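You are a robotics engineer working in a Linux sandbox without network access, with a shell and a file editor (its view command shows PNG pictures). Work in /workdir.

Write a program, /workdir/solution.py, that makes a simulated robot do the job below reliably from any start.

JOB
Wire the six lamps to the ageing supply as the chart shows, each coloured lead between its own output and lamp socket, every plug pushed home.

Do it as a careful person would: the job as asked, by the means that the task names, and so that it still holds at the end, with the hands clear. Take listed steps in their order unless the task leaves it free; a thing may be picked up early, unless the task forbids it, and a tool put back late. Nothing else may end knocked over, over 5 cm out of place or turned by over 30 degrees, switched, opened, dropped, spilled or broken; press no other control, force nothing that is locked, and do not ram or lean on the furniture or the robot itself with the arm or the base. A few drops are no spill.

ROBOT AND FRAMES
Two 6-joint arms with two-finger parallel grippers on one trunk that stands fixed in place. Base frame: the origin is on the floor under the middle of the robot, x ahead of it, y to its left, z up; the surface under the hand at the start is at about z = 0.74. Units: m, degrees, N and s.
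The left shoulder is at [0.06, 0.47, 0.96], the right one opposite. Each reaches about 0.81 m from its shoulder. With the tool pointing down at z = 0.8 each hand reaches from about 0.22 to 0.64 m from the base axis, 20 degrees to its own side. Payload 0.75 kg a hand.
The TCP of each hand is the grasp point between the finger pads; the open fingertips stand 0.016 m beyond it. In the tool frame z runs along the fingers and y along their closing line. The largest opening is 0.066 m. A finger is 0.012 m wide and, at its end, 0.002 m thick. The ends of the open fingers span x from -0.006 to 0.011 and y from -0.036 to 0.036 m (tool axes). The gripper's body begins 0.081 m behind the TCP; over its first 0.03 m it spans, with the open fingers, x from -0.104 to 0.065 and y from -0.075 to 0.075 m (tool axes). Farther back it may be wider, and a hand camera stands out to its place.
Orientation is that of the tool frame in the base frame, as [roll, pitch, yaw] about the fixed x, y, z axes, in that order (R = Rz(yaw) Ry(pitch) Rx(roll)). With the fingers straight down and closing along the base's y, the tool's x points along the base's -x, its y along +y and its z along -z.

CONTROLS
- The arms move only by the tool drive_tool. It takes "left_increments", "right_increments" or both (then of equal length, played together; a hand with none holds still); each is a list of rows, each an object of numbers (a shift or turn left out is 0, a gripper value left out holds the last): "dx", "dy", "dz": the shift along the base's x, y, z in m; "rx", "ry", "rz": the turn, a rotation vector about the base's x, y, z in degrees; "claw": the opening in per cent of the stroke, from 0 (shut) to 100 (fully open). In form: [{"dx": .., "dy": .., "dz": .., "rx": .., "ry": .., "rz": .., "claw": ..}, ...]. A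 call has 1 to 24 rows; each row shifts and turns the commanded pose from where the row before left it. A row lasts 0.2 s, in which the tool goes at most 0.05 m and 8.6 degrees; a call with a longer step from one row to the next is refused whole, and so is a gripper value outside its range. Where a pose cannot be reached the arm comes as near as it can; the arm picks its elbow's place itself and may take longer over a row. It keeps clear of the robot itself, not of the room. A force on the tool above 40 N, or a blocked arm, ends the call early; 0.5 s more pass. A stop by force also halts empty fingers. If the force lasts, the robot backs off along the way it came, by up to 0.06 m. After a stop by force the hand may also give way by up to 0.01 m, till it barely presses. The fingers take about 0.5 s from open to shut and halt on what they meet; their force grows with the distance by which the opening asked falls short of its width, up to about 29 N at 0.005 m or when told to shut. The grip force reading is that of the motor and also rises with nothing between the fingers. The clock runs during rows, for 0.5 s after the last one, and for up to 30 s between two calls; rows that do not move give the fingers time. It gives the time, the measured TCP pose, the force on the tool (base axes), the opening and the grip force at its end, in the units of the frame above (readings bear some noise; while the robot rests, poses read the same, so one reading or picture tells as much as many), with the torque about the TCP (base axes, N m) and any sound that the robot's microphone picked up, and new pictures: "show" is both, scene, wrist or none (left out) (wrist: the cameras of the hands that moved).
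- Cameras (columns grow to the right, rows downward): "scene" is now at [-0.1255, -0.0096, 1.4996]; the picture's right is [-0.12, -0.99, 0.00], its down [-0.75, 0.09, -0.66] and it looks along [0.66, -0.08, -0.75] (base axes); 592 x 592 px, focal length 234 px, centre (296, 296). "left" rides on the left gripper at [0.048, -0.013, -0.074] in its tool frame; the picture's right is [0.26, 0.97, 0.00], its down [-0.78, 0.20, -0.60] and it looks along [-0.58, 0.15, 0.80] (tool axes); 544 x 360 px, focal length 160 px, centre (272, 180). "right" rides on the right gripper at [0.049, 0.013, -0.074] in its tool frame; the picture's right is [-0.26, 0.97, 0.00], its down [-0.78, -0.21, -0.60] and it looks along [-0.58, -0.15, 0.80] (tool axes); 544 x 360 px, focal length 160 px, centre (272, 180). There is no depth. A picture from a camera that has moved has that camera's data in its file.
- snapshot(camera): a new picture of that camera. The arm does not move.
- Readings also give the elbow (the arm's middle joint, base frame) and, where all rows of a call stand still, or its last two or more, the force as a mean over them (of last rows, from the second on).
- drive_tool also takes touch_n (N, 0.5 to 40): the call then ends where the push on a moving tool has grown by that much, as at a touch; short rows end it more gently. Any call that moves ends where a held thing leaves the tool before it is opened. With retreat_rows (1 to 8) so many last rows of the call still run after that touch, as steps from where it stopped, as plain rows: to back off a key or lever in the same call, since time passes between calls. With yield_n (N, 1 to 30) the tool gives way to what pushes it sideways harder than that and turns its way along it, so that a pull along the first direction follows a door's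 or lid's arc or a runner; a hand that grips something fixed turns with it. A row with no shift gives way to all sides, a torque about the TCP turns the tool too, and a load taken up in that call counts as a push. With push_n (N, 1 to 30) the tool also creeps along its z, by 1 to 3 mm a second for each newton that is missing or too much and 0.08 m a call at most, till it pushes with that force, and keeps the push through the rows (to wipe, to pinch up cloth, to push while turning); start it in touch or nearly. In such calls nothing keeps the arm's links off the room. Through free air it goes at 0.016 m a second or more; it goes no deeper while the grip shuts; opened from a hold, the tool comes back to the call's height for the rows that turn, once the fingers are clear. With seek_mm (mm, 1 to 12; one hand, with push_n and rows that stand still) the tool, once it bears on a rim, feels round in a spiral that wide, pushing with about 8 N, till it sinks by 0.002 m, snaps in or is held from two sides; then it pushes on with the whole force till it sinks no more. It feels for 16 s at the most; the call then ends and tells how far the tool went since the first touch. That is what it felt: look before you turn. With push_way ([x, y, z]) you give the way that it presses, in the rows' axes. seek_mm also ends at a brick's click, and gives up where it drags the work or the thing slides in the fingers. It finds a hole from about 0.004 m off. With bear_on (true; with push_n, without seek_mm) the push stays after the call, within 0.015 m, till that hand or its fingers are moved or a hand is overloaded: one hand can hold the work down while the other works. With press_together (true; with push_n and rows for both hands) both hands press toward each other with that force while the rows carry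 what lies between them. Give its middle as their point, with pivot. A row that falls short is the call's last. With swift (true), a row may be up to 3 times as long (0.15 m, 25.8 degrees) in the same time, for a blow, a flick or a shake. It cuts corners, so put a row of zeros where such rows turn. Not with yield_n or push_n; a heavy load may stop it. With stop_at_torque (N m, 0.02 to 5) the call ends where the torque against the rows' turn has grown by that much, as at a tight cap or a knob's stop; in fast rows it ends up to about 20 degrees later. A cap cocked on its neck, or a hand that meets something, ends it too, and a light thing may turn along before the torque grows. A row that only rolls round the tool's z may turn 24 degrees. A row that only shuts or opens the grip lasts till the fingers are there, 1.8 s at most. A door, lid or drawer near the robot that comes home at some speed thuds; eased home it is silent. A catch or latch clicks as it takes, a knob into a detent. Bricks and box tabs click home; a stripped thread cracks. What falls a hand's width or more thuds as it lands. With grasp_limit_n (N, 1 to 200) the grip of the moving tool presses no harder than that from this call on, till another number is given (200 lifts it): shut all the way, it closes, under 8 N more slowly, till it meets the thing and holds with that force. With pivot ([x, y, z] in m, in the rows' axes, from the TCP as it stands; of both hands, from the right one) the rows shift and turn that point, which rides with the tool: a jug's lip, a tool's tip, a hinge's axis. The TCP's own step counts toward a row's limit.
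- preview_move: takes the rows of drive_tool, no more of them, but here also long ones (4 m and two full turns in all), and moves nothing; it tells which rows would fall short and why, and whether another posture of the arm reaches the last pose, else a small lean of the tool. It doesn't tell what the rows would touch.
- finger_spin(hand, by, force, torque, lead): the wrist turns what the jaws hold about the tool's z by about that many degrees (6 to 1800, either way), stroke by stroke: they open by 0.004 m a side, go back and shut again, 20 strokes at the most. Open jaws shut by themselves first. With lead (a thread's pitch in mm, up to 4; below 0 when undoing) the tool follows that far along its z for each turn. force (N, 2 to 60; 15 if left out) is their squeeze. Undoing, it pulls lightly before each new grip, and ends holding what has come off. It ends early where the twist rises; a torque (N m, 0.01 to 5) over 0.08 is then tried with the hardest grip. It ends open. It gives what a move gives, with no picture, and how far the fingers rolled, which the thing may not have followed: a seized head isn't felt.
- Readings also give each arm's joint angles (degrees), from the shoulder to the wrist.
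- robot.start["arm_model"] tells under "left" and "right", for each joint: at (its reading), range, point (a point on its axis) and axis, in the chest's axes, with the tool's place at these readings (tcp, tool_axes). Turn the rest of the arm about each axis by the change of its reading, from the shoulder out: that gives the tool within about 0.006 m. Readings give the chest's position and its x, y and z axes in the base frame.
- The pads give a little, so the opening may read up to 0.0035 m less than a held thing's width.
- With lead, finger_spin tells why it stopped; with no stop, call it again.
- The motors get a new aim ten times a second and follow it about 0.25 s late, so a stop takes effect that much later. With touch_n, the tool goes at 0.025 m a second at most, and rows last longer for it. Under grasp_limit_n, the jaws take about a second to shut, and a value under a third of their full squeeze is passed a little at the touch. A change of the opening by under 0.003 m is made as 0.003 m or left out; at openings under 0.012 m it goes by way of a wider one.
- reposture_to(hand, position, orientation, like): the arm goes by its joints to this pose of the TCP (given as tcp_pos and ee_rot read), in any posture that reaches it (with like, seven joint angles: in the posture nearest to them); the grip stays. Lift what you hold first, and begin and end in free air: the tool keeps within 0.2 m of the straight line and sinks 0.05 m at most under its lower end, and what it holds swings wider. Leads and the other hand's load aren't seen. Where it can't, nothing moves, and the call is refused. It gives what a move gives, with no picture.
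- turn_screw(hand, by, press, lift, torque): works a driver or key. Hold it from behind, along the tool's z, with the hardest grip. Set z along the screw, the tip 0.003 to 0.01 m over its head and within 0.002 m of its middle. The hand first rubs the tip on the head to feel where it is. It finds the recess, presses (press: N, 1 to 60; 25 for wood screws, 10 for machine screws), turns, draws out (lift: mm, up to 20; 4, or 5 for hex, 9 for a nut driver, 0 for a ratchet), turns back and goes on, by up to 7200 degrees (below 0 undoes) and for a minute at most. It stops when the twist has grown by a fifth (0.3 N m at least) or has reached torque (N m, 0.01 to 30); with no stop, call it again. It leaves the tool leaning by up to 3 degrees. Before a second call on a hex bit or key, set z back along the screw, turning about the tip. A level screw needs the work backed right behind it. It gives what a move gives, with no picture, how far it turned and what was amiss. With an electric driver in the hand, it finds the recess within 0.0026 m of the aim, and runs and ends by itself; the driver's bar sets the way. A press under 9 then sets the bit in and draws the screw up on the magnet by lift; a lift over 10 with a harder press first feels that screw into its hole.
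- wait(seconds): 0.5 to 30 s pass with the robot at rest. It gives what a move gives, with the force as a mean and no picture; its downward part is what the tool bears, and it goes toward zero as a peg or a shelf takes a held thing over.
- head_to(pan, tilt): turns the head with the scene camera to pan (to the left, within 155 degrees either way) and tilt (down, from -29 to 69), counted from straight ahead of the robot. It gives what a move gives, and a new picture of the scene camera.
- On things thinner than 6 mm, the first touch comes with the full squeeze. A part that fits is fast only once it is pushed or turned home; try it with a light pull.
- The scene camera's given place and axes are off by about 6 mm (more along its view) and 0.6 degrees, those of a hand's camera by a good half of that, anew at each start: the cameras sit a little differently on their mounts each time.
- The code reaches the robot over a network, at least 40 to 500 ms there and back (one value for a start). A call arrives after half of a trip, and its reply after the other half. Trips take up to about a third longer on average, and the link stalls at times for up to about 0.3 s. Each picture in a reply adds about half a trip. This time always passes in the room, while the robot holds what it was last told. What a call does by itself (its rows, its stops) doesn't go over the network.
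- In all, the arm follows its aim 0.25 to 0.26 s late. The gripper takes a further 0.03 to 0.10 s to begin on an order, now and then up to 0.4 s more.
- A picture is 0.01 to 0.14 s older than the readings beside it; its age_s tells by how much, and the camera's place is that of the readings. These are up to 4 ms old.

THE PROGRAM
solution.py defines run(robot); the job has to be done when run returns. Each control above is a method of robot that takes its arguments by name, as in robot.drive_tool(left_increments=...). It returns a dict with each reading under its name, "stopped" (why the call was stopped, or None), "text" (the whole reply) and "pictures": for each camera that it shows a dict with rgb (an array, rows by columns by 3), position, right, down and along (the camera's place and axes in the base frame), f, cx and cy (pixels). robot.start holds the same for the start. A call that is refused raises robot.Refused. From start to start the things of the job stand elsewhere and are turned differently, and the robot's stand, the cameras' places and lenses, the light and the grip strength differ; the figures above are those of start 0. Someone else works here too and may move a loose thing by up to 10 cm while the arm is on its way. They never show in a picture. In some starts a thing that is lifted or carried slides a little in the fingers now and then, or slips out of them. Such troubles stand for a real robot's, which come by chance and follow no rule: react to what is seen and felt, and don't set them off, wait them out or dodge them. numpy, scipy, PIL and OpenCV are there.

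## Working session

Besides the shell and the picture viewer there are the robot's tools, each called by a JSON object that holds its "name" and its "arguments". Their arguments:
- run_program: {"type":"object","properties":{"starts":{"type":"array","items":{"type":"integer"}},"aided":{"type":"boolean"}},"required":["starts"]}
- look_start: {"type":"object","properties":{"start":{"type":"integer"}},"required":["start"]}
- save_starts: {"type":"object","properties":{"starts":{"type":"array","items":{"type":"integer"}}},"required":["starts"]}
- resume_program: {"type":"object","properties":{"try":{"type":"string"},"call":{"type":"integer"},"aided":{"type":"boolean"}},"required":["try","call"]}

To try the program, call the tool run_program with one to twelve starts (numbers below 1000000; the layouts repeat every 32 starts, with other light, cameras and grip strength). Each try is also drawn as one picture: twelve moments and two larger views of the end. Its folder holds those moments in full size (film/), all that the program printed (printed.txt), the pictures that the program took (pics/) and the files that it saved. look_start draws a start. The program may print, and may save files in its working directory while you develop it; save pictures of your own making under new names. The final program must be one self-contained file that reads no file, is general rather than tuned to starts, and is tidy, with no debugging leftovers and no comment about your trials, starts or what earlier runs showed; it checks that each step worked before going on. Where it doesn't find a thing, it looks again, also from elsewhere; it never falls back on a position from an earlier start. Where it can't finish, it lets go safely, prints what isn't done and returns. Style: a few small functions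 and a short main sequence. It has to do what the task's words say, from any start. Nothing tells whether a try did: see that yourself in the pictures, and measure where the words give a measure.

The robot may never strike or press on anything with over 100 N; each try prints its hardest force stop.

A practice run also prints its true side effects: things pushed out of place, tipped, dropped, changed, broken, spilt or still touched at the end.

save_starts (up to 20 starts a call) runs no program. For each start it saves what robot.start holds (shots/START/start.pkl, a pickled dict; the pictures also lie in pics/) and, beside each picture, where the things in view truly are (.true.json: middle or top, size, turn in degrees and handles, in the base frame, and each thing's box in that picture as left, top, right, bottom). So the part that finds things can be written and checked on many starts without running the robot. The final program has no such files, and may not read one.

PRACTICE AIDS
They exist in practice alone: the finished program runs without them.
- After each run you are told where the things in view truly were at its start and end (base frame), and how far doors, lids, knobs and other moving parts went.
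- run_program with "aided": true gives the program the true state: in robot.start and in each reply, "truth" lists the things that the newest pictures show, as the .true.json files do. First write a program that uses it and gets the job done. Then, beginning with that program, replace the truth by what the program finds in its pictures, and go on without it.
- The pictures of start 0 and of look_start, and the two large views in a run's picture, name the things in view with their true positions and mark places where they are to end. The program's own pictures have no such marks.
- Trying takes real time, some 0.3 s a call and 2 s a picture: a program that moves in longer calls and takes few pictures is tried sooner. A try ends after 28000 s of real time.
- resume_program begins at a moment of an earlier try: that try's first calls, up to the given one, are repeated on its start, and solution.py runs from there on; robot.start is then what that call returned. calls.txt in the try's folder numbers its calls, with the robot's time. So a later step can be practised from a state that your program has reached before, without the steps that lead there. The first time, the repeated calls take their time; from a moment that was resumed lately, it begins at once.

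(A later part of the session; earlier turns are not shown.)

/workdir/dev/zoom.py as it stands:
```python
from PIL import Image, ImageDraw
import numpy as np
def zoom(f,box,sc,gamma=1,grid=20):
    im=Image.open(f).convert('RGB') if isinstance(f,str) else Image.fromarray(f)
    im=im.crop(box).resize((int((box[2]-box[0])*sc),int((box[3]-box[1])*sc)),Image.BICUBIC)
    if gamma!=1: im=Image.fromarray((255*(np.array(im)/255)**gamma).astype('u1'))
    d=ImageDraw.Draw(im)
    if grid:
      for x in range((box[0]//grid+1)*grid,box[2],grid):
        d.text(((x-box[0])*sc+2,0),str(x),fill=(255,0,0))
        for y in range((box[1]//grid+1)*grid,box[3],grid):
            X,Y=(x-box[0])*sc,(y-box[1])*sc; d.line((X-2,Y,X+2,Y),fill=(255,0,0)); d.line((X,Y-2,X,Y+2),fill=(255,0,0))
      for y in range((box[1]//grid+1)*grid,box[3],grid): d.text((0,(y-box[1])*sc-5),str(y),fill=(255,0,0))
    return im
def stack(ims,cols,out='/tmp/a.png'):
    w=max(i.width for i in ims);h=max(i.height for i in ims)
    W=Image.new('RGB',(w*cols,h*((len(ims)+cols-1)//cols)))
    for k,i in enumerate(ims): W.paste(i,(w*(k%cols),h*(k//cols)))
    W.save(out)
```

```bash
cd /workdir && cat src/70_handle.py src/80_tug.py src/90_job.py; cat dev/hook.py; cat build.sh
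```

```text
# ---------------------------------------------------------------- handling plugs

FINGERTIP = np.array([2.5 * MM, 0, 12 * MM])
PIN_TIP = np.array([PIN, 0, 0])


def close_on(arm, tool, least, most, short=3.5 * MM):
    """Sink onto a grip pose, or a little short of it, and shut the fingers; checks the width of what they hold."""
    left = arm.creep(apply(tool, FINGERTIP), 2, 5, FINGERTIP)
    say("sunk", left * 1000, arm.force)  #DEV
    if abs(left[2]) > short or np.linalg.norm(left[:2]) > 6 * MM:
        raise Trouble("something is in the fingers' way")
    arm.grip(0)
    say("closed", left * 1000, arm.opening, arm.force)  #DEV
    if not least < arm.opening < most:
        raise Trouble(f"the fingers hold {arm.opening / MM:.0f} mm")


def release(arm):
    arm.grip(OPENING)
    arm.move(arm.pose @ frame((0, 0, -0.012)), shifted(arm.pose, -0.01, 0, 0.035), stride=0.012)


def hover_over(cell, colour, plug, socket):
    """Bring a hand over a plug, following it if it lies elsewhere by then."""
    for _ in range(3):
        choice = choose_grip(cell, plug, socket)
        if choice is None:
            raise Trouble(f"there is no room to grip the {colour} plug")
        _, arm, style, direct = choice
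        say("pick", arm.name, style, direct, pm(plug))  #DEV
        cell.go(arm, shifted(plug_grip(plug, style), z=0.05))
        arm.grip(OPENING)
        view = hide_plugged(cell, cell.look(arm))
        before, plug = plug, sight_plug(view, colour, plug)
        if alike(before, plug, 4 * MM, 6) or alike(before, plug, 0.025, 25) and can_grip(cell, arm, plug_grip(plug, style)):
            return arm, style, direct, plug, cable_beside(view, plug)
    raise Trouble(f"the {colour} plug could not be approached")


def lift(cell, arm, plug):
    """Raise a gripped plug, after drawing its pin from under any cable that it could hook."""
    drawn = shifted(arm.pose, *(-16 * MM * plug[:2, 0]), 2 * MM)
    drawn = drawn if cell.fits(arm, drawn, margin=4 * MM) else arm.pose
    back = min(-0.07 - drawn[0, 3], 0)
    arm.move(drawn, shifted(drawn, back / 2, 0, 0.015), shifted(drawn, back, 0, 0.05), stride=0.02)


def pick_plug(cell, colour, plug, socket):
    """Take a plug off the bench. Returns the arm, the plug's pose on it and if it can go straight in."""
    arm, style, direct, plug, high = hover_over(cell, colour, plug, socket)
    arm.move(shifted(plug_grip(plug, style), z=0.022))
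    before, plug = plug, sight_plug(hide_plugged(cell, cell.look(arm)), colour, plug)
    if not alike(before, plug, 0.012, 32):
        raise Trouble(f"the {colour} plug has moved")
    say("high", high)  #DEV
    close_on(arm, plug_grip(plug, style, high), *PLUG_WIDTHS, short=(3 if high else 5.5) * MM)
    pinch = apply(np.linalg.inv(arm.pose), apply(plug, PINCH[:3, 3])) * [1, 0, 1]
    along = unit(arm.pose[:3, :3].T @ plug[:3, 0] * [1, 0, 1])
    across = np.array([0, -np.sign(along[0]), 0])
    held = frame(pinch, np.c_[along, across, np.cross(along, across)]) @ np.linalg.inv(PINCH)
    lift(cell, arm, plug)
    held, sure = sight_held(cell, arm, colour, held)
    return arm, held, direct and sure


def lay_down(cell, arm, colour, held, socket, scene):
    """Lay the held plug on a free spot from which it can be taken straight to the socket."""
    spots = np.array(list(itertools.product(np.arange(-0.2, -0.09, 0.02), np.arange(-0.46, 0.47, 0.03),
                                            (0, 30, -30, 60, -60))))
    places = np.c_[spots[:, :2], 0 * spots[:, 0]]
    cost = (25 * crowding(scene, places) + 2 * np.linalg.norm(places - middle_of(arm.pose @ held), axis=1)
            + 2 * np.abs(places[:, 1] - SOCKET_Y[socket]) - 2 * places[:, 0] + np.abs(spots[:, 2]) / 150)
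    if cell.anchor(colour):
        cost[np.hypot(places[:, 0], places[:, 1] - SOCKET_Y[cell.anchor(colour)]) > 0.36] = np.inf
    order = [k for k in np.argsort(cost) if cost[k] < np.inf]
    for easy, k in itertools.product((DIRECT_STYLES[:4], None), order):
        plug = lying(*spots[k]) @ np.linalg.inv(PINCH)
        tool = plug @ np.linalg.inv(held)
        tool = shifted(tool, z=max(2 * MM - apply(tool, fingers_at(14 * MM))[:, 2].min(), 1.5 * MM))
        if can_grip(cell, arm, tool) and (easy is None or any(direct_grips(cell, plug, socket, easy))):
            say("lay down", spots[k], easy is None)  #DEV
            cell.go(arm, shifted(tool, z=0.05))
            arm.move(shifted(tool, z=0.015))
            arm.creep(tool[:3, 3], 2, 2)
            return release(arm)
    raise Trouble(f"there is no spot for the {colour} plug")


def push(arm, held):
    """Push the plug along its socket with rising force, then slacken; tells whether it snapped home."""
    tip, since = apply(held, PIN_TIP), len(arm.heard)
    force, more, step = 0, 0, 3 * MM
    with contextlib.suppress(Trouble):
        while force + more <= 18 and np.linalg.norm(arm.force) < 36 and apply(arm.pose, tip)[0] < 0.018:
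            before, home = apply(arm.pose, tip)[0], "snap" in arm.heard[since:]
            arm.nudge((min(step, 1.5 * MM) if home else step, 0, 0), 0 if home else more, tip)
            force, step = force + more, np.clip(apply(arm.pose, tip)[0] - before, 0, 3 * MM)
            more = 3 if step < MM else 0
            say("push", force, pm(arm.pose @ held), arm.force, arm.heard[since:])  #DEV
            if home:
                break
        arm.slacken()
    say("pushed", force, pm(arm.pose @ held), arm.force, arm.heard[since:])  #DEV
    return "snap" in arm.heard[since:] and "pop" not in arm.heard[since:]


def plug_in(cell, arm, colour, held, socket):
    """Bring the held plug to its socket and push it home. Returns the hold if that did not work."""
    seat = choose_seat(cell, arm, socket, held)
    if seat is None:
        return held
    cell.go(arm, shifted(seat, -0.08, 0, 0.02) @ np.linalg.inv(held))
    for rise in (0, 0, 1.2 * MM, -1.2 * MM):
        mouth = seat[:3, 3] + [0, 0, rise]
        held, sure = sight_held(cell, arm, colour, held)
        seat = choose_seat(cell, arm, socket, held)
        if not sure or seat is None:
            break
        arm.move(shifted(seat, -0.045) @ np.linalg.inv(held))
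        arm.creep(mouth - [0.022, 0, 0], 0, 2, apply(held, PIN_TIP))
        held, sure = sight_held(cell, arm, colour, held)
        if sure and (arm.pose @ held)[:3, 0] @ seat[:3, 0] > np.cos(np.radians(4)):
            left = arm.creep(mouth - [4 * MM, 0, 0], 0, 4, apply(held, PIN_TIP))
            for x in (3 * MM, 2 * MM):
                if np.linalg.norm(left[1:]) > 0.6 * MM:
                    left = arm.creep(mouth - [x, 0, 0], 0, 1, apply(held, PIN_TIP))
            if push(arm, held):
                cell.plugged[socket] = colour
                return release(arm)
            say("touch")  #DEV
        arm.move(shifted(arm.pose, -0.065 - (arm.pose @ held)[0, 3]), stride=0.015)
    return held


def check_socket(cell, socket):
    """Look at a plugged plug. If it stands off it is pushed again or, that failing, drawn out to start afresh."""
    seats = [(arm, choose_seat(cell, arm, socket, HELD)) for arm in cell.nearest(SOCKET_Y[socket])]
    arm, seat = min(seats, key=lambda option: option[1] is None)
    if seat is None:
        raise Trouble(f"socket {socket} is out of reach")
    tool, colour, depth = seat @ np.linalg.inv(HELD), cell.plugged[socket], None

    def take_hold():
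        arm.grip(OPENING)
        arm.move(shifted(tool, -depth, 0, 0.022))
        close_on(arm, shifted(tool, -depth), *PLUG_WIDTHS)

    for back, up in ((0.01, 0.035), (0.02, 0.06), (0.01, 0.035)):
        if depth is not None:
            say("EVENT reseat")  #DEV
            take_hold()
            push(arm, HELD)
            release(arm)
        if np.linalg.norm(gap(arm.pose, shifted(tool, -back, 0, up))[:3]) > 0.012:
            cell.go(arm, shifted(tool, -back, 0, up))
        depth = seated_depth(cell.look(arm), colour, socket)
        if depth is not None and depth < 1.5 * MM:
            return cell.home.add(socket)
    if depth is None:
        say("EVENT out" + socket)  #DEV
        del cell.plugged[socket]
    elif depth > 2.6 * MM and cell.goes[colour] < 16:
        say("EVENT pull" + socket)  #DEV
        take_hold()
        arm.move(shifted(arm.pose, -0.06), stride=0.015)
        del cell.plugged[socket]
        let_go(cell)


def let_go(cell):
    """Set down whatever is held, open the fingers and rise clear."""
    for arm in cell.arms:
        try:
            tip = apply(arm.pose, fingers_at(14 * MM))[:, 2].min()
            if 2 * MM < arm.opening < 19 * MM and 8 * MM < tip < 0.15:
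                back = min(0, -0.1 - arm.pose[0, 3])
                arm.move(shifted(arm.pose, back), shifted(arm.pose, back, 0, 8 * MM - tip), stride=0.015)
            if tip < 0.15:
                release(arm)
        except Trouble:
            arm.grip(OPENING)


# ---------------------------------------------------------------- tugging a lead

STEP = 5 * MM
CABLE_STYLES = sorted(itertools.product((0, 20, -20, 40, -40, 180, 160, 200, 140, 220), (TILT, 34, 15, 0),
                                        (0, 12, -12, 22, -22)), key=awkwardness)


def trace_lead(views, colour, plug):
    """Points a step apart from a plug's tail along its cable to the front of the other plug.

    A beam search keeps the smooth courses that run over most of the lead's colour."""
    layers = [np.dstack([np.minimum(2 * colourness(view, colour, strict=True), 1), np.minimum(2 * clutter(view), 1),
                         np.ones_like(view.hidden)]) * (1 - view.hidden[..., None]) for view in views]
    starts = np.array(list(itertools.product(range(-6, 7, 3), range(160, 201, 10))))
    paths = apply(plug, [(-0.03, y * MM, 0) for y in starts[:, 0]])[:, None]
    headings, scores = np.radians(heading_of(plug) + starts[:, 1]), np.zeros(len(starts))
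    turns, best = np.radians(np.arange(-30, 31, 7.5)), (0, paths[0])
    for _ in range(102):
        parent, turn = (a.ravel() for a in np.meshgrid(np.arange(len(paths)), turns))
        heading = headings[parent] + turn
        points = paths[parent, -1] + STEP * np.c_[np.cos(heading), np.sin(heading), np.full(len(turn), -0.5)]
        points[:, 2] = np.maximum(points[:, 2], CABLE_Z)
        own, other, seen = np.max([sample(layer, view.project(points)[None])[0]
                                   for layer, view in zip(layers, views)], 0).T
        fresh = (np.linalg.norm(paths[parent, :-4] - points[:, None], axis=-1) > 7 * MM).all(1)
        score = (scores[parent] + own * fresh + (np.maximum(own, other) - 1) * seen / 2
                 - 1.5 * turn ** 2 - 0.1 - (points[:, 0] > 0))
        order = np.argsort(-score)
        cells = np.round(np.c_[points[:, :2] / (3 * MM), heading / 0.25])[order]
        keep = order[np.sort(np.unique(cells, axis=0, return_index=True)[1])[:500]]
        paths = np.concatenate([paths[parent[keep]], points[keep, None]], 1)
        headings, scores = heading[keep], score[keep]
        best = max(best, (scores[0], paths[0]), key=lambda option: option[0])
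    note("trace", dict(colour=colour, plug=plug, poses=[view.pose for view in views], path=best[1]))  #DEV
    return best[1]


def view_lead(cell, y):
    """Two pictures from above that together show the bench on either side of y."""
    arm, views = cell.nearest(y)[0], []
    for x in (-0.17, -0.07):
        cell.go(arm, cell.near(arm, (x, y, 0.19), -15 * arm.side, tilt=0))
        if arm.opening < 0.06:
            arm.grip(FULL_OPENING)
        views.append(cell.look(arm))
    return views


def choose_cable_grip(cell, views, course, whim):
    """A free place on the cable near the end of its course: arm, pose, style and the place's index.

    The greater the whim, the more the choice varies from one go to the next."""
    landing = MM * np.array([(x, side * y, 0) for x in range(-8, 9, 2) for y in range(8, 17, 2) for side in (1, -1)])
    clutters, best = [clutter(view) for view in views], (np.inf, None)
    for k in range(len(course) - 12, 14, -2):
        way = course[k + 2] - course[k - 2]
        cable = frame(course[k]) @ turned("z", np.degrees(np.arctan2(way[1], way[0])))
        crowded = max(sample(amount, view.project(apply(cable, landing))[None]).mean()
                      for amount, view in zip(clutters, views))
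        cost = 15 * STEP * (len(course) - k) + 25 * crowded + whim * cell.dice.random()
        for style, arm in itertools.product(CABLE_STYLES, cell.arms):
            if cost + awkwardness(style) / 2 < best[0] and can_grip(cell, arm, grip_pose(cable, style, 0)):
                best = cost + awkwardness(style) / 2, (arm, cable, style, k)
    if best[1] is None:
        raise Trouble("there is no room to grip the cable")
    return best[1]


def grip_cable(cell, arm, colour, cable, style):
    """Pinch a cable. One that stands off the bench sits loose above the fingertips, so they then try higher up."""
    cell.go(arm, shifted(grip_pose(cable, style, 0), z=0.06))
    arm.grip(OPENING)
    across = np.arange(-24, 25)
    for z in (0.035, 0.022):
        view = cell.look(arm)
        spots = MM * np.array([[(x, y, 0) for x in range(-6, 7, 2)] for y in across])
        seen = sample(colourness(view, colour, strict=True), view.project(apply(cable, spots))).mean(1)
        seen = gaussian_filter1d(seen, 1.5) * np.exp(-(across / 30) ** 2)
        say("cable", across[seen.argmax()], seen.max())  #DEV
        if seen.max() < 0.15:
            raise Trouble(f"the {colour} cable is not there")
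        cable = cable @ frame((0, across[seen.argmax()] * MM, 0))
        tool = grip_pose(cable, style, 0)
        if not cell.fits(arm, tool, margin=2 * MM):
            raise Trouble("there is no room to grip the cable")
        arm.move(shifted(tool, z=z))
    close_on(arm, tool, -MM, 9.5 * MM, short=6 * MM)
    for _ in range(3):
        if arm.opening < MM:
            arm.grip(16 * MM)
            arm.move(shifted(arm.pose, z=7 * MM))
            arm.grip(0)
            say("higher", arm.opening)  #DEV
    if arm.opening < MM:
        raise Trouble(f"the fingers missed the {colour} cable")


def tug(cell, colour, plug, socket, scene):
    """Draw a plug that cannot be gripped into the open by its cable. It need not show if the other is plugged."""
    anchor = cell.anchor(colour)
    known = seat_of(anchor) if anchor else plug
    views = view_lead(cell, np.mean([apply(pose, (-0.1, 0, 0))[1] for pose in (known, plug) if pose is not None]))
    course = trace_lead(views, colour, known)
    course = course if anchor else np.vstack([course[::-1], apply(plug, [(-k * STEP, 0, 0) for k in range(5, -1, -1)])])
    arm, cable, style, k = choose_cable_grip(cell, views, course, cell.goes[colour] / 3)
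    say("tug", arm.name, pm(cable), style, k, len(course), course[-1] * 1000)  #DEV
    grip_cable(cell, arm, colour, cable, style)
    start, end = arm.pose, course[-1] * [1, 1, 0]
    goals = np.array([(x, course[k, 1] + y, 0) for x in np.arange(-0.22, -0.05, 0.02) for y in np.arange(-0.2, 0.21, 0.02)])
    slack = np.minimum(np.linalg.norm(end - goals, axis=1), STEP * (len(course) - k))
    drawn, shifts = goals + unit(end - goals) * slack[:, None], goals - course[k] * [1, 1, 0]
    cost = (np.maximum(np.abs(drawn[:, 0] + 0.14), 0.03) + 0.05 * np.abs(drawn[:, 1] - SOCKET_Y[socket])
            + 0.5 * crowding(scene, drawn) + 0.4 * np.linalg.norm(shifts, axis=1)
            + 5 * np.maximum(0.055 - np.linalg.norm(drawn - end, axis=1), 0))
    if anchor:
        cost += 10 * (np.linalg.norm(goals - course[0], axis=1) > STEP * k - 0.02)
    shift = next((shifts[i] for i in np.argsort(cost) if can_grip(cell, arm, shifted(start, *shifts[i]))), np.zeros(3))
    say("tug by", shift * 1000)  #DEV
    arm.grip(0, force=2.5)  # the cable slides rather than unplug anything
    say("clutch", arm.opening)  #DEV
    rise = max(0.036 - start[2, 3], 0)
    arm.move(shifted(start, *(0.015 * unit(shift))[:2], rise), shifted(start, *shift[:2], rise),
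             shifted(start, *shift[:2], 0.02 - start[2, 3]), stride=0.02)
    say("tugged", arm.opening)  #DEV
    release(arm)


# ---------------------------------------------------------------- the job

def easiest_first(cell, found, socket):
    """Order loose plugs by how well they can be taken; one by the panel or the bench's edge had best go first."""
    def cost(find):
        score, plug = find
        grip, x = choose_grip(cell, plug, socket), middle_of(plug)[0]
        return (20 if grip is None else grip[0]) + 15 * max(0.95 - score, 0) - 100 * max(abs(x + 0.15), 0.07)

    return [plug for _, plug in sorted(found, key=cost)]


def next_lead(cell, scene):
    """The lead to work on: one that could be swept off the bench's edge, else one that is half plugged,
    else the one most likely to get buried under other cables. A stubborn lead waits its turn."""
    def rank(colour):
        waits = 30 * (cell.goes[colour] // 8)
        if cell.anchor(colour):
            return waits - 4
        offside = np.mean([abs(plug[1, 3]) for _, plug in find_plugs(cell, colour, scene)] or [1])
        brink = max(-0.25 - outermost(scene, colour), 0)
        return waits + 2 * offside + 3 * abs(SOCKET_Y[cell.chart[colour][1]]) - 400 * brink

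    return min((colour for colour, sockets in cell.chart.items() if set(sockets) - set(cell.plugged)), key=rank)


def next_socket(cell, colour, found):
    """The lamp end goes first, which draws a lead to its own side, unless it would hang over the other plug."""
    def room(socket):
        return min(np.mean([abs(plug[1, 3] - SOCKET_Y[socket]) for _, plug in found] or [1]), 0.15)

    return max((socket for socket in reversed(cell.chart[colour]) if socket not in cell.plugged), key=room)


def advance(cell):
    """One go at getting another plug into its socket, or at least nearer to that."""
    scene = hide_plugged(cell, cell.survey())
    colour = next_lead(cell, scene)
    failures = cell.failures[colour]
    cell.goes[colour] += 1
    cell.failures[colour] += 1
    found = find_plugs(cell, colour, scene)
    say("found", colour, *[f"{s:.2f}{pm(p)[[0, 1, 5]].astype(int)}" for s, p in search_plugs(scene, colour)])  #DEV
    if not cell.anchor(colour) and (not found or failures % 6 == 5):
        found = sweep(cell, colour)
    socket = next_socket(cell, colour, found)
    say("=====", colour, socket, cell.goes[colour], failures)  #DEV
    plugs = easiest_first(cell, found, socket)
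    turn = failures % (len(plugs) + 1)
    if turn == len(plugs) or choose_grip(cell, plugs[turn], socket) is None:
        tug(cell, colour, plugs[turn % len(plugs)] if plugs else None, socket, scene)
        cell.failures[colour] = 0
        return
    arm, held, direct = pick_plug(cell, colour, plugs[turn], socket)
    if direct:
        held = plug_in(cell, arm, colour, held, socket)
    if socket in cell.plugged:
        cell.failures[colour] = 0
        check_socket(cell, socket)
    else:
        cell.failures[colour] = cell.goes[colour] // 4 % 2
        lay_down(cell, arm, colour, held, socket, scene)


def attempt(cell, step, *details):
    """Run a step; if it fails, let go of everything."""
    try:
        step(cell, *details)
    except (Trouble, cell.robot.Refused) as trouble:
        say("TROUBLE", trouble)  #DEV
        let_go(cell)


def inspect(cell):
    """Check every plugged plug afresh."""
    for arm in cell.arms:
        arm.heard = ""
    cell.home = set()
    for socket in sorted(cell.plugged, key=SOCKET_Y.get):
        attempt(cell, check_socket, socket)


def wire(cell):
    """Plug in lead after lead. All plugs are inspected when one is heard to pop out, and at the end."""
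    final_rounds = 0
    for _ in range(90):
        if len(cell.plugged) < len(SOCKET_Y) and not cell.popped():
            attempt(cell, advance)
            continue
        inspect(cell)
        if len(cell.plugged) == len(SOCKET_Y) and not cell.popped():
            final_rounds += 1
            if len(cell.home) == len(SOCKET_Y) or final_rounds == 2:
                return


def report(cell):
    undone = [socket for socket in SOCKET_Y if socket not in cell.home]
    for socket in undone:
        state = "its plug was not seen to be home" if socket in cell.plugged else "it has no plug"
        print(f"Not done: socket {socket}, {state}.")
    if not undone:
        print("All six leads are wired as the chart shows:", cell.chart)


def run(robot):
    cell = Cell(robot)
    try:
        find_station(cell)
        for arm in cell.arms:
            calibrate_arm(cell, arm)
        wire(cell)
    except (Trouble, robot.Refused) as trouble:
        print("Stopped:", trouble)
    attempt(cell, Cell.park)
    report(cell)

# ---- development logging
np.set_printoptions(precision=1, suppress=True, linewidth=200)
import pickle as _pickle, traceback as _tb, time as _time
_LOG = []
_NOTES = []
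_COUNT = {}
class _Spy:
    def __init__(s, robot):
        s._r = robot; s.Refused = robot.Refused; s.start = robot.start; s._keep('start', {}, robot.start)
    def _keep(s, name, kw, r):
        k = {a: b for a, b in r.items() if a != 'pictures'}
        k['pictures'] = {}
        for c, p in (r.get('pictures') or {}).items():
            _COUNT[c] = _COUNT.get(c, -1) + 1
            p['index'] = (c, _COUNT[c]); _COUNT['last'] = p['index']
            k['pictures'][c] = {a: b for a, b in p.items() if a != 'rgb'}
        _LOG.append((name, kw, k))
    def __getattr__(s, name):
        f = getattr(s._r, name)
        def call(**kw):
            r = f(**kw); s._keep(name, kw, r); return r
        return call
def say(*a):
    with np.printoptions(precision=2, suppress=True, linewidth=200):
        print(f'[{len(_LOG) - 1}]', *a, file=_OUT, flush=True)
_OUT = open('dev.txt', 'w')
def pm(p): return np.round(np.r_[p[:3, 3] * 1000, np.degrees(rotvec(p[:3, :3]))], 1)
def note(kind, *a):
    if kind == 'calibrate':
        arm, view, expected, shows, found, good = a
        g = gap(expected, view.pose)
        say('cal', arm.name, _COUNT['last'][1], shows.sum(), found.sum(), good, g[:3] * 1000, np.degrees(g[3:]))
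        _NOTES.append((kind, _COUNT['last'], dict(pose=view.pose, expected=expected, shows=shows, found=found, tool=arm.pose, q=arm.q, mount=arm.mount, opening=arm.opening)))
    else:
        _NOTES.append((kind, _COUNT['last'], a[0]))
_run = run
def run(robot):
    spy = _Spy(robot)
    try:
        _run(spy); spy.snapshot(camera="scene")
    except Exception:
        _tb.print_exc(file=__import__('sys').stdout)
    finally:
        _pickle.dump((_LOG, _NOTES), open('log.pkl', 'wb'))
#!/bin/bash
# usage: build.sh [experiment file]  (dev build with logging)
cd /workdir; cat src/*.py $1 dev/hook.py > solution.py; python3 -c "import ast;ast.parse(open('solution.py').read())"
```

```bash
cd /workdir; ls dev; ls; cat dev/scm.py dev/lib.py dev/sumr.py
```

```text
an1.py
an2.py
an3.py
an4.py
an5.py
base.py
c1.py
c2.py
c3.py
c4.py
cal1.py
cal2.py
fin.py
fithull.py
geo.py
hook.py
kin.py
lib.py
mont.py
panel.py
plugfit.py
raw.py
rect.py
scenes.pkl
scm.py
scn.py
seg.sh
show.py
stations.pkl
sumr.py
t1.py
t10.py
t11.py
t12.py
t13.py
t14.py
t15.py
t16.py
t17.py
t18.py
t19.py
t2.py
t20.py
t21.py
t22.py
t23.py
t24.py
t25.py
t26.py
t27.py
t3.py
t30.py
t31.py
t32.py
t33.py
t34.py
t35.py
t4.py
t40.py
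t41.py
t42.py
t5.py
t6.py
t7.py
t8.py
t9.py
truest.pkl
trv.py
zoom.py
build.sh
dev
exp
pics
runs
shots
solution.py
src
src_v0
src_v1
src_v2
src_v3
src_v4
start0
"""scm.py cols RUN.start:call,call... : rectified scene pictures at or after these calls, with tug marks"""
from lib import *
import re
cols=int(sys.argv[1]); ims=[]; res=0.0017 if cols<3 else 0.0022
for a in sys.argv[2:]:
    name,_,calls=a.partition(':'); R=Run(name)
    sc=sorted((c,ix) for ix,c in R.call.items() if ix[0]=='scene')
    v0=R.view([ix for k,ix,d in R.notes if k=='station'][-1]); locate_station(v0); lines=open(R.dir+'/dev.txt').read().split('\n')
    tr=[(R.call[ix],d) for k,ix,d in R.notes if k=='trace']
    for c in map(int,calls.split(',')):
        call,ix=[(a,b) for a,b in sc if a<=c][-1]; nxt=next((a for a,b in sc if a>call),1e9)
        v=R.view(ix,v0.pose)
        y,x=np.meshgrid(np.arange(.6,-.6,-res),np.arange(.07,-.31,-res))
        im=sample(v.rgb,v.project(np.stack([x,y,0*x],-1)),how=cv2.INTER_CUBIC).clip(0,255).astype('u1')
        P=lambda p:(int((.6-p[1])/res),int((.07-p[0])/res))
        for l in lines:
            m=re.match(r'\[(\d+)\] (tug by|tug \w+|pick \w+ \(.*?\) \w+|lay down) \[(.*?)\]',l)
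            if m and call<=int(m[1])<nxt:
                p=np.array(m[3].split(),float)/(1 if 'lay' in m[2] else 1000)
                if m[2]=='tug by': cv2.arrowedLine(im,P(at),P(at+p),(255,0,255),1,cv2.LINE_AA,tipLength=.1)
                else: at=p[:3]; cv2.circle(im,P(at),9 if 'pick' in m[2] else 4,(0,0,0) if 'lay' in m[2] else (255,0,255),1,cv2.LINE_AA)
        for t,d in tr:
            if call<=t<nxt:
                for p in d['path'][::3]: cv2.circle(im,P(p),0,(0,0,0),-1)
        cv2.putText(im,f'{name}@{call}',(5,im.shape[0]-6),0,.5,(255,255,0)); ims.append(Image.fromarray(im))
stack(ims,cols)
import sys, glob, pickle, numpy as np
from PIL import Image
sys.path.insert(0,'/workdir/dev')
from zoom import zoom, stack
np.set_printoptions(precision=2,suppress=True,linewidth=180)
exec(''.join(open(f).read() for f in sorted(glob.glob('/workdir/src/*.py'))))
def note(*a): pass
def say(*a): pass
def pm(p): return np.round(np.r_[p[:3, 3] * 1000, np.degrees(rotvec(p[:3, :3]))], 1)
class Run:
    def __init__(s,n):
        n,_,st=str(n).partition('.')
        s.dir=glob.glob(f'/workdir/runs/{int(n):03d}_start{st or "*"}')[0]
        s.log,s.notes=pickle.load(open(s.dir+'/log.pkl','rb'))
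        s.files={c:sorted(glob.glob(f'{s.dir}/pics/*_{c}.png'),key=lambda f:int(f.split('/')[-1].split('_')[0])) for c in ('left','right','scene')}
        s.pics={p['index']:p for _,_,r in s.log for p in r['pictures'].values()}
        s.call={p['index']:i for i,(_,_,r) in enumerate(s.log) for p in r['pictures'].values()}
    def pic(s,ix):
        p=dict(s.pics[ix]); p['rgb']=np.array(Image.open(s.files[ix[0]][ix[1]]).convert('RGB')); return p
    def view(s,ix,pose=None): return View(s.pic(ix),pose)
def dots(view,pix,ok=None,sc=3,box=None,flip=True,rad=1.3,gamma=1):
    rgb=(255*(view.rgb/255)**gamma).astype('u1')
    im=cv2.resize(rgb,None,fx=sc,fy=sc,interpolation=cv2.INTER_CUBIC)
    ok=np.ones(len(pix),bool) if ok is None else ok
    for (u,v),o in zip(pix,ok):
        if abs(u)<1e4 and abs(v)<1e4: cv2.circle(im,(int(u*sc*16-8),int(v*sc*16-8)),int(rad*16),(0,255,0) if o else (255,0,255),-1,cv2.LINE_AA,4)
    im=Image.fromarray(im)
    if box: im=im.crop([int(b*sc) for b in box])
    return im.rotate(180) if flip else im
class FakeRobot:
    def __init__(s,R):
        s.start=dict(R.log[0][2]); s.start['pictures']={c:R.pic((c,0)) for c in R.log[0][2]['pictures']}
def joint_moves(R,name):
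    """per drive call: index, q before, commanded dq, actual dq"""
    a=Arm(FakeRobot(R),name,R.log[0][2]); out=[]
    for i,(n,kw,r) in enumerate(R.log[1:],1):
        q0=a.q.copy()
        if name+'_tcp_pos' in r: a.read(r)
        rows=kw.get(name+'_increments')
        if rows:
            p=a.chain(q0)[0]; q=q0
            for w in rows:
                st=np.array([w.get(k,0) for k in ROW_KEYS],float); st[3:]=np.radians(st[3:]); p=nudged(p,st); q=a.solve(p,q)[0]
            out.append((i,np.degrees(q0),np.degrees(q-q0),np.degrees(a.q-q0),len(rows)))
    return out
"""sumr.py RUN : one line of events per start"""
import sys,glob,pickle,re,numpy as np
SY=dict(zip("123456ABCDEF",[125,75,25,-25,-75,-125,414.4,320.2,226.1,-226.1,-320.2,-414.4]))
CH=dict(zip("123456BADCFE",2*["red","yellow","green","blue","white","orange"]))
n,_,st=sys.argv[1].partition('.')
for d in sorted(glob.glob(f'/workdir/runs/{int(n):03d}_start{st or "*"}')):
    try: log,notes=pickle.load(open(d+'/log.pkl','rb'))
    except Exception as e: print(d,'no log'); continue
    ev=[]; cur=None
    for l in open(d+'/dev.txt'):
        m=re.match(r'\[(\d+)\] (\S+) ?(.*)',l)
        if not m: continue
        i,k,r=int(m[1]),m[2],m[3]
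        if k=='=====':
            p=r.split(); ev.append((i,f'| {p[0][0]}{p[1]}' if p[1]!=cur else ';')); cur=p[1]
        elif k=='TROUBLE': ev.append((i,f'T{i}:'+' '.join(w for w in r.split() if w not in('the','plug','there','was','is','in') and w not in CH.values())[:22].replace(' ','_')))
        elif k=='touch': ev.append((i,f'miss{i}'))
        elif k=='lay': ev.append((i,f'lay{i}'))
        elif k=='tug' and not r.startswith('by'): ev.append((i,f'tug{i}'))
        elif k=='high' and r=='True': ev.append((i,'hi'))
        elif k=='closed':
            w=float(r.split(']')[1].split()[0])*1000
            if w>13: ev.append((i,f'w{w:.0f}'))
        elif k=='seated':
            x=float(r.split('[')[1].split()[0]); s=float(r.split()[-1])
            if x<-1.5 or s<0.6: ev.append((i,f'seat{i}{r[0]}({x},{s})'))
        elif k=='pushed' and float(r.split()[0])>15: ev.append((i,f'F{r.split()[0]}'))
        elif k=='EVENT': ev.append((i,f'{r}@{i}'))
    ev+=[(i,f'POP{i}') for i,(_,_,r) in enumerate(log) if 'pop' in r.get('heard','')]
    ev+=[(i,f'{r["heard"]}{i}') for i,(_,_,r) in enumerate(log) if r.get('heard','snap') not in('snap','pop')]
    ev+=[(i,f'STOP{i}') for i,(_,_,r) in enumerate(log) if r.get('stopped')]
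    ev.sort(key=lambda e:e[0])
    print(d.split('_')[-1],len(log),'calls:',' '.join(e for _,e in ev))
```

```bash
cd /workdir && python3 dev/sumr.py 23 | sed -E 's/seat[0-9]+[0-9A-F]\([-0-9.]+,0\.[0-4][0-9]*\) //g' | cut -c1-900; cd dev; python3 scm.py 3 23.32:40 23.33:40 23.34:40 23.36:40 23.38:40 23.39:40 23.42:40 23.43:40 23.44:40 23.45:40 23.46:40 23.47:40
```

```text
start32 566 calls: | rB lay38 ; | r1 | y2 | yA | gD | g3 | oE | o6 tug325 ; | bC | b4 | w5 | wF
start33 807 calls: | b4 | bC | oE | o6 | g3 w13 | gD T229:a_cable_lies_over ; tug238 ; | rB hi | r1 | y2 | yA | w5 miss489 | wF T519:a_cable_lies_over ; tug528 ; T565:no_spot_for ; tug576 T597:fingers_missed_cable ; seat642E(-3.7,0.78) reseat@642 T649:something_fingers'_way seat677E(-5.1,0.81) reseat@677 T685:stopped_row_1_(right_h STOP685 POP686 outE@718 | oE
start34 840 calls: | y2 hi | bC | yA | b4 | rB | r1 hi POP240 out4@280 | b4 | oE T343:something_fingers'_way POP346 ; lay360 out4@374 | b4 | oE | o6 tug472 ; | gD | g3 | w5 | wF T662:has_slipped_out POP662 pop, thud662 outE@670 ; tug698 ; hi | oE reseat@804
start36 914 calls: | rB | r1 | oE T123:fingers_hold_0_mm ; lay140 ; hi | o6 | b4 | bC F18 miss305 | gD | g3 lay383 ; hi | wF T436:a_cable_lies_over ; T444:a_cable_lies_over ; tug454 ; hi T486:something_fingers'_way ; | w5 miss589 lay590 ; tug603 ; F18 miss662 lay675 | y2 T686:a_cable_lies_over ; tug695 T716:fingers_missed_cable ; tug725 ; | yA | w5 T828:a_cable_lies_over ; tug836 T839:cable_not ;
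start38 677 calls: | rB | r1 | oE | o6 | bC | b4 | gD | g3 miss336 STOP336 miss360 miss382 STOP382 miss406 lay407 ; w17 | y2 | yA lay514 ; | w5 | wF
start39 2306 calls: | w5 F18 miss59 STOP59 | wF | b4 | bC hi | oE T213:a_cable_lies_over ; T220:a_cable_lies_over ; tug229 POP244 seat2524(-3.6,0.95) reseat@252 STOP268 outC@279 | bC hi | oE T321:a_cable_lies_over ; POP336 lay338 out4@355 | b4 tug365 T368:cable_not ; tug377 T380:cable_not ; tug389 T393:no_room_to_grip_cable ; tug401 T405:no_room_to_grip_cable ; tug413 T416:cable_not | rB | r1 T466:a_cable_lies_over ; tug475 ; F18 miss532 | oE lay576 T577:stopped_row_19_(right_ POP577 STOP577 outC@593 ; | o6 hi | gD | g3 | y2 | yA tug805 ; | bC tug869 ; | b4 tug932 ; tug961 ; tug993 ; tug1016 T1041:stopped_row_5_(left_ha STOP1041 T1044:stopped_row_2_(left_ha STOP1044 POP1046 STOP1046 outC@1071 | bC tug1082 ; tug1114 T1129:stopped_row_13_(left_h STOP1129 ; tug1137 T1159:fingers_missed_cable ; tug1168 ; hi | b4 tug1230 T1242:stopped_row_1_(left_ha STOP1242 ; tug1251 T1263:stopped_row_1_(lef
start42 535 calls: | rB | r1 | bC | b4 | oE | o6 | gD | g3 | w5 | wF | y2 | yA
start43 963 calls: | rB | bC | r1 | b4 | oE lay196 | g3 miss238 | gD | oE | o6 tug354 ; | y2 T416:a_cable_lies_over ; lay433 ; | yA | w5 | wF tug567 T581:stopped_row_8_(right_h STOP581 ; tug590 T596:cable_not ; T603:a_cable_lies_over ; tug612 ; hi seat6775(-1.7,0.93) reseat@677 F18 outB@714 | rB tug723 T726:cable_not ; tug735 T740:no_room_to_grip_cable ; tug749 T754:no_room_to_grip_cable ; tug763 T768:no_room_to_grip_cable ; tug777 T782:no_room_to_grip_cable ; tug791 T796:cable_not ; tug805 T808:cable_not ; tug817 ; tug840 T845:no_room_to_grip_cable ; tug854 POP868 ;
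start44 744 calls: | g3 | gD | oE tug112 T133:fingers_missed_cable ; tug142 T163:fingers_missed_cable ; tug172 | rB | r1 tug234 ; | oE T298:no_lies ; tug307 T320:stopped_row_1_(left_ha STOP320 ; tug329 ; | o6 T391:a_cable_lies_over | b4 hi | bC | w5 | wF | y2 | yA | o6 tug638 ; seat7093(-4.3,0.89) reseat@709 F18 STOP727
start45 1692 calls: | bC | b4 lay80 ; | oE T142:fingers_hold_0_mm ; T156:something_fingers'_way ; tug165 | rB lay196 ; | r1 miss279 | oE lay321 ; | o6 tug375 POP389 out1@402 seat406B(-3.9,0.91) reseat@406 F18 | r1 | o6 T473:a_cable_lies_over ; tug482 T494:stopped_row_1_(right_h STOP494 | yA lay511 ; | y2 tug563 ; | gD | g3 | w5 T708:a_cable_lies_over ; tug717 T738:fingers_missed_cable ; tug747 T768:fingers_missed_cable ; | wF tug816 T821:cable_not ; tug830 T851:fingers_missed_cable ; tug860 T881:fingers_missed_cable ; tug890 T895:cable_not ; tug904 T925:fingers_missed_cable ; tug934 T955:fingers_missed_cable ; tug964 T985:fingers_missed_cable ; tug994 T1015:fingers_missed_cable ; tug1024 T1045:fingers_missed_cable ; tug1054 T1057:cable_not ; tug1066 T1087:fingers_missed_cable ; tug1096 T1117:fingers_missed_cable | o6 tug1126 ; tug1149 T1164:stopped_row_7_(right_h STOP1164 ; tug1174 ; | w
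start46 677 calls: | rB lay38 ; | r1 tug89 ; | oE lay163 ; | o6 | b4 | bC hi | gD | g3 | w5 F18 miss454 F18 miss477 | wF hi | y2 | yA seat652B(-1.6,0.92) reseat@652 F18
start47 640 calls: | oE | rB | r1 | o6 | g3 | gD | bC | b4 | y2 | yA w13 F18 miss421 | w5 | wF seat548B(-8.2,0.94) reseat@548 F18 seat568B(-5.8,0.97) reseat@568 F18 seat589B(-1.8,0.95) seat615B(-1.7,0.92) reseat@615 F18
```

View /tmp/a.png

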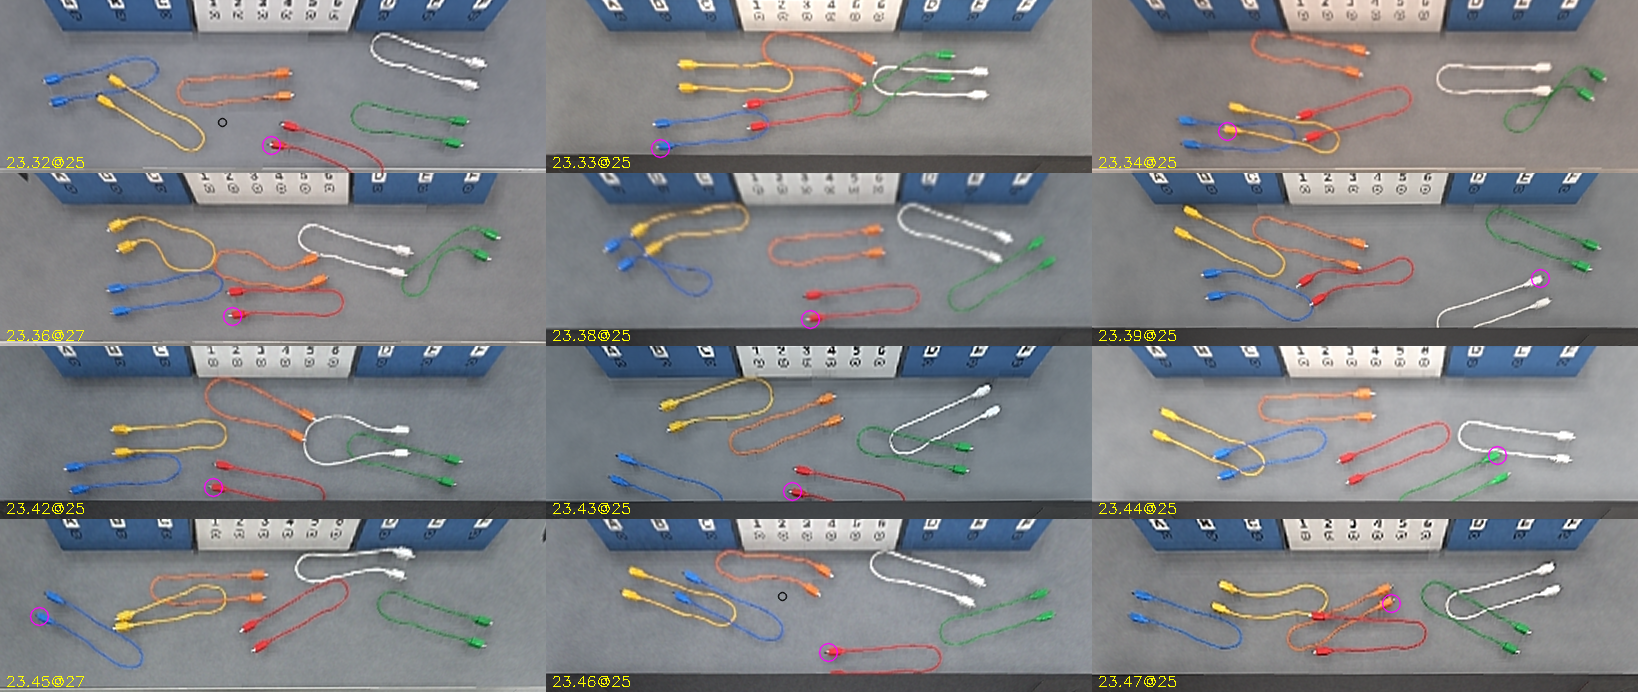

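```bash
cd /workdir && cat dev/raw.py dev/seg.sh; sh dev/seg.sh 23 43 705 720 'creep|cal '; sh dev/seg.sh 23 39 246 280 'creep|cal |push '; sh dev/seg.sh 23 39 334 358 'creep|cal |push '
```

```text
"""raw.py cols scale box RUN.start:first-last ... : plain hand pictures"""
from lib import *
from PIL import ImageDraw
cols=int(sys.argv[1]); sc=float(sys.argv[2]); box=[int(b) for b in sys.argv[3].split(',')]; ims=[]
for a in sys.argv[4:]:
    name,_,r=a.partition(':'); lo,hi=map(int,r.split('-')); R=Run(name)
    for ix,call in sorted(R.call.items(),key=lambda t:t[1]):
        if lo<=call<=hi and ix[0]!='scene':
            im=dots(R.view(ix),np.zeros((0,2)),sc=sc,box=box); ImageDraw.Draw(im).text((3,3),f'{name}@{call}',fill=(255,255,0)); ims.append(im)
stack(ims,cols); print(len(ims))
#!/bin/bash
# seg.sh RUN START from to [exclude regex]
f=$(ls -d /workdir/runs/$(printf %03d $1)_start$2)/dev.txt
awk -v a=$3 -v b=$4 '{n=substr($1,2)+0; if(n>=a&&n<=b)print}' $f | grep -Ev "${5:- cal | creep}" | sed 's/  */ /g; s/\[ /[/g' | cut -c1-190
[706] seated 1 [-0.2 -0.1 -0.1 92.2 -0.5 -0.1] 0.94
[708] seated C [-0.2 -0.3 0. -0.4 -0.1 0.3] 0.94
[710] seated B [-3.5 0.1 -0. 24.6 -0. -0.1] 0.09
[712] seated B [-3. 0.1 -0. 14.8 -0.1 -0.2] 0.1
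[714] seated B [-4.2 -0. -0.1 44.6 -0. -0. ] 0.1
[714] EVENT outB
[716] seated A [0. -0.8 -0.1 22.1 -0.5 3.1] 0.7
[718] found red 0.94[-18 343 172] 0.55[-19 415 60] 0.53[-52 225 -82] 0.48[-29 130 -67]
[718] ===== red B 3 0
[248] seated F [0.3 -0. 0.3 -6.5 -0.5 -0.1] 0.89
[250] seated 5 [-0.2 -0.2 0. -1.4 -0.3 0.3] 0.87
[252] seated 4 [-3.6 0.1 -0.2 -4.2 -0.5 -1. ] 0.95
[252] EVENT reseat
[259] sunk [-0.65 1.33 0.31] [-0.2 -0.5 4. ]
[260] closed [-0.65 1.33 0.31] 0.0119 [-2.1 -4.5 4.6]
[268] pushed 15 [-0.4 -24.8 38.9 -0.1 -1.3 0.5] [3. 4.7 0.4] 
[272] seated 4 [-1.2 0.1 -0.2 -1.6 -0.3 0.1] 0.96
[275] seated C [4.3 -0.1 -0.1 -32.8 0.6 0.5] 0.34
[277] seated C [2.9 0.2 0. 24.3 -0.1 -0.8] 0.25
[279] seated C [3.5 -0.1 -0. -31.6 -0.1 0. ] 0.26
[279] EVENT outC
[335] sunk [-3.84 3.71 -0.04] [-4.2 -9.2 5.7]
[336] closed [-3.84 3.71 -0.04] 0.013 [-4.4 -5.7 5.3]
[338] held [-18.9 0.5 2.2 5.6 -0.3 179.6] 0.85 at [-86.3 19.8 49.7 -4.4 -3.7 -103.6]
[338] lay down [-0.18 -0.31 -30. ] False
[347] seated F [0.7 -0.4 0. -6.6 -0.1 -0.2] 0.9
[349] seated 5 [-0.5 -0.1 0.2 -2.3 -0.1 0.4] 0.79
[351] seated 4 [-4.3 0. 0. -15.1 0. -0. ] 0.05
[353] seated 4 [-3.5 -0. -0. -17.3 -0. -0. ] 0.06
[355] seated 4 [-3.7 0. 0. -14.6 0. -0.1] 0.06
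[355] EVENT out4
[358] seated C [-0.4 -0. -0. 1.4 -0.4 0.2] 0.94
```

```bash
cd /workdir/dev && python3 raw.py 3 2 150,60,420,300 23.43:710-714 23.39:351-355
```

```text
6
```

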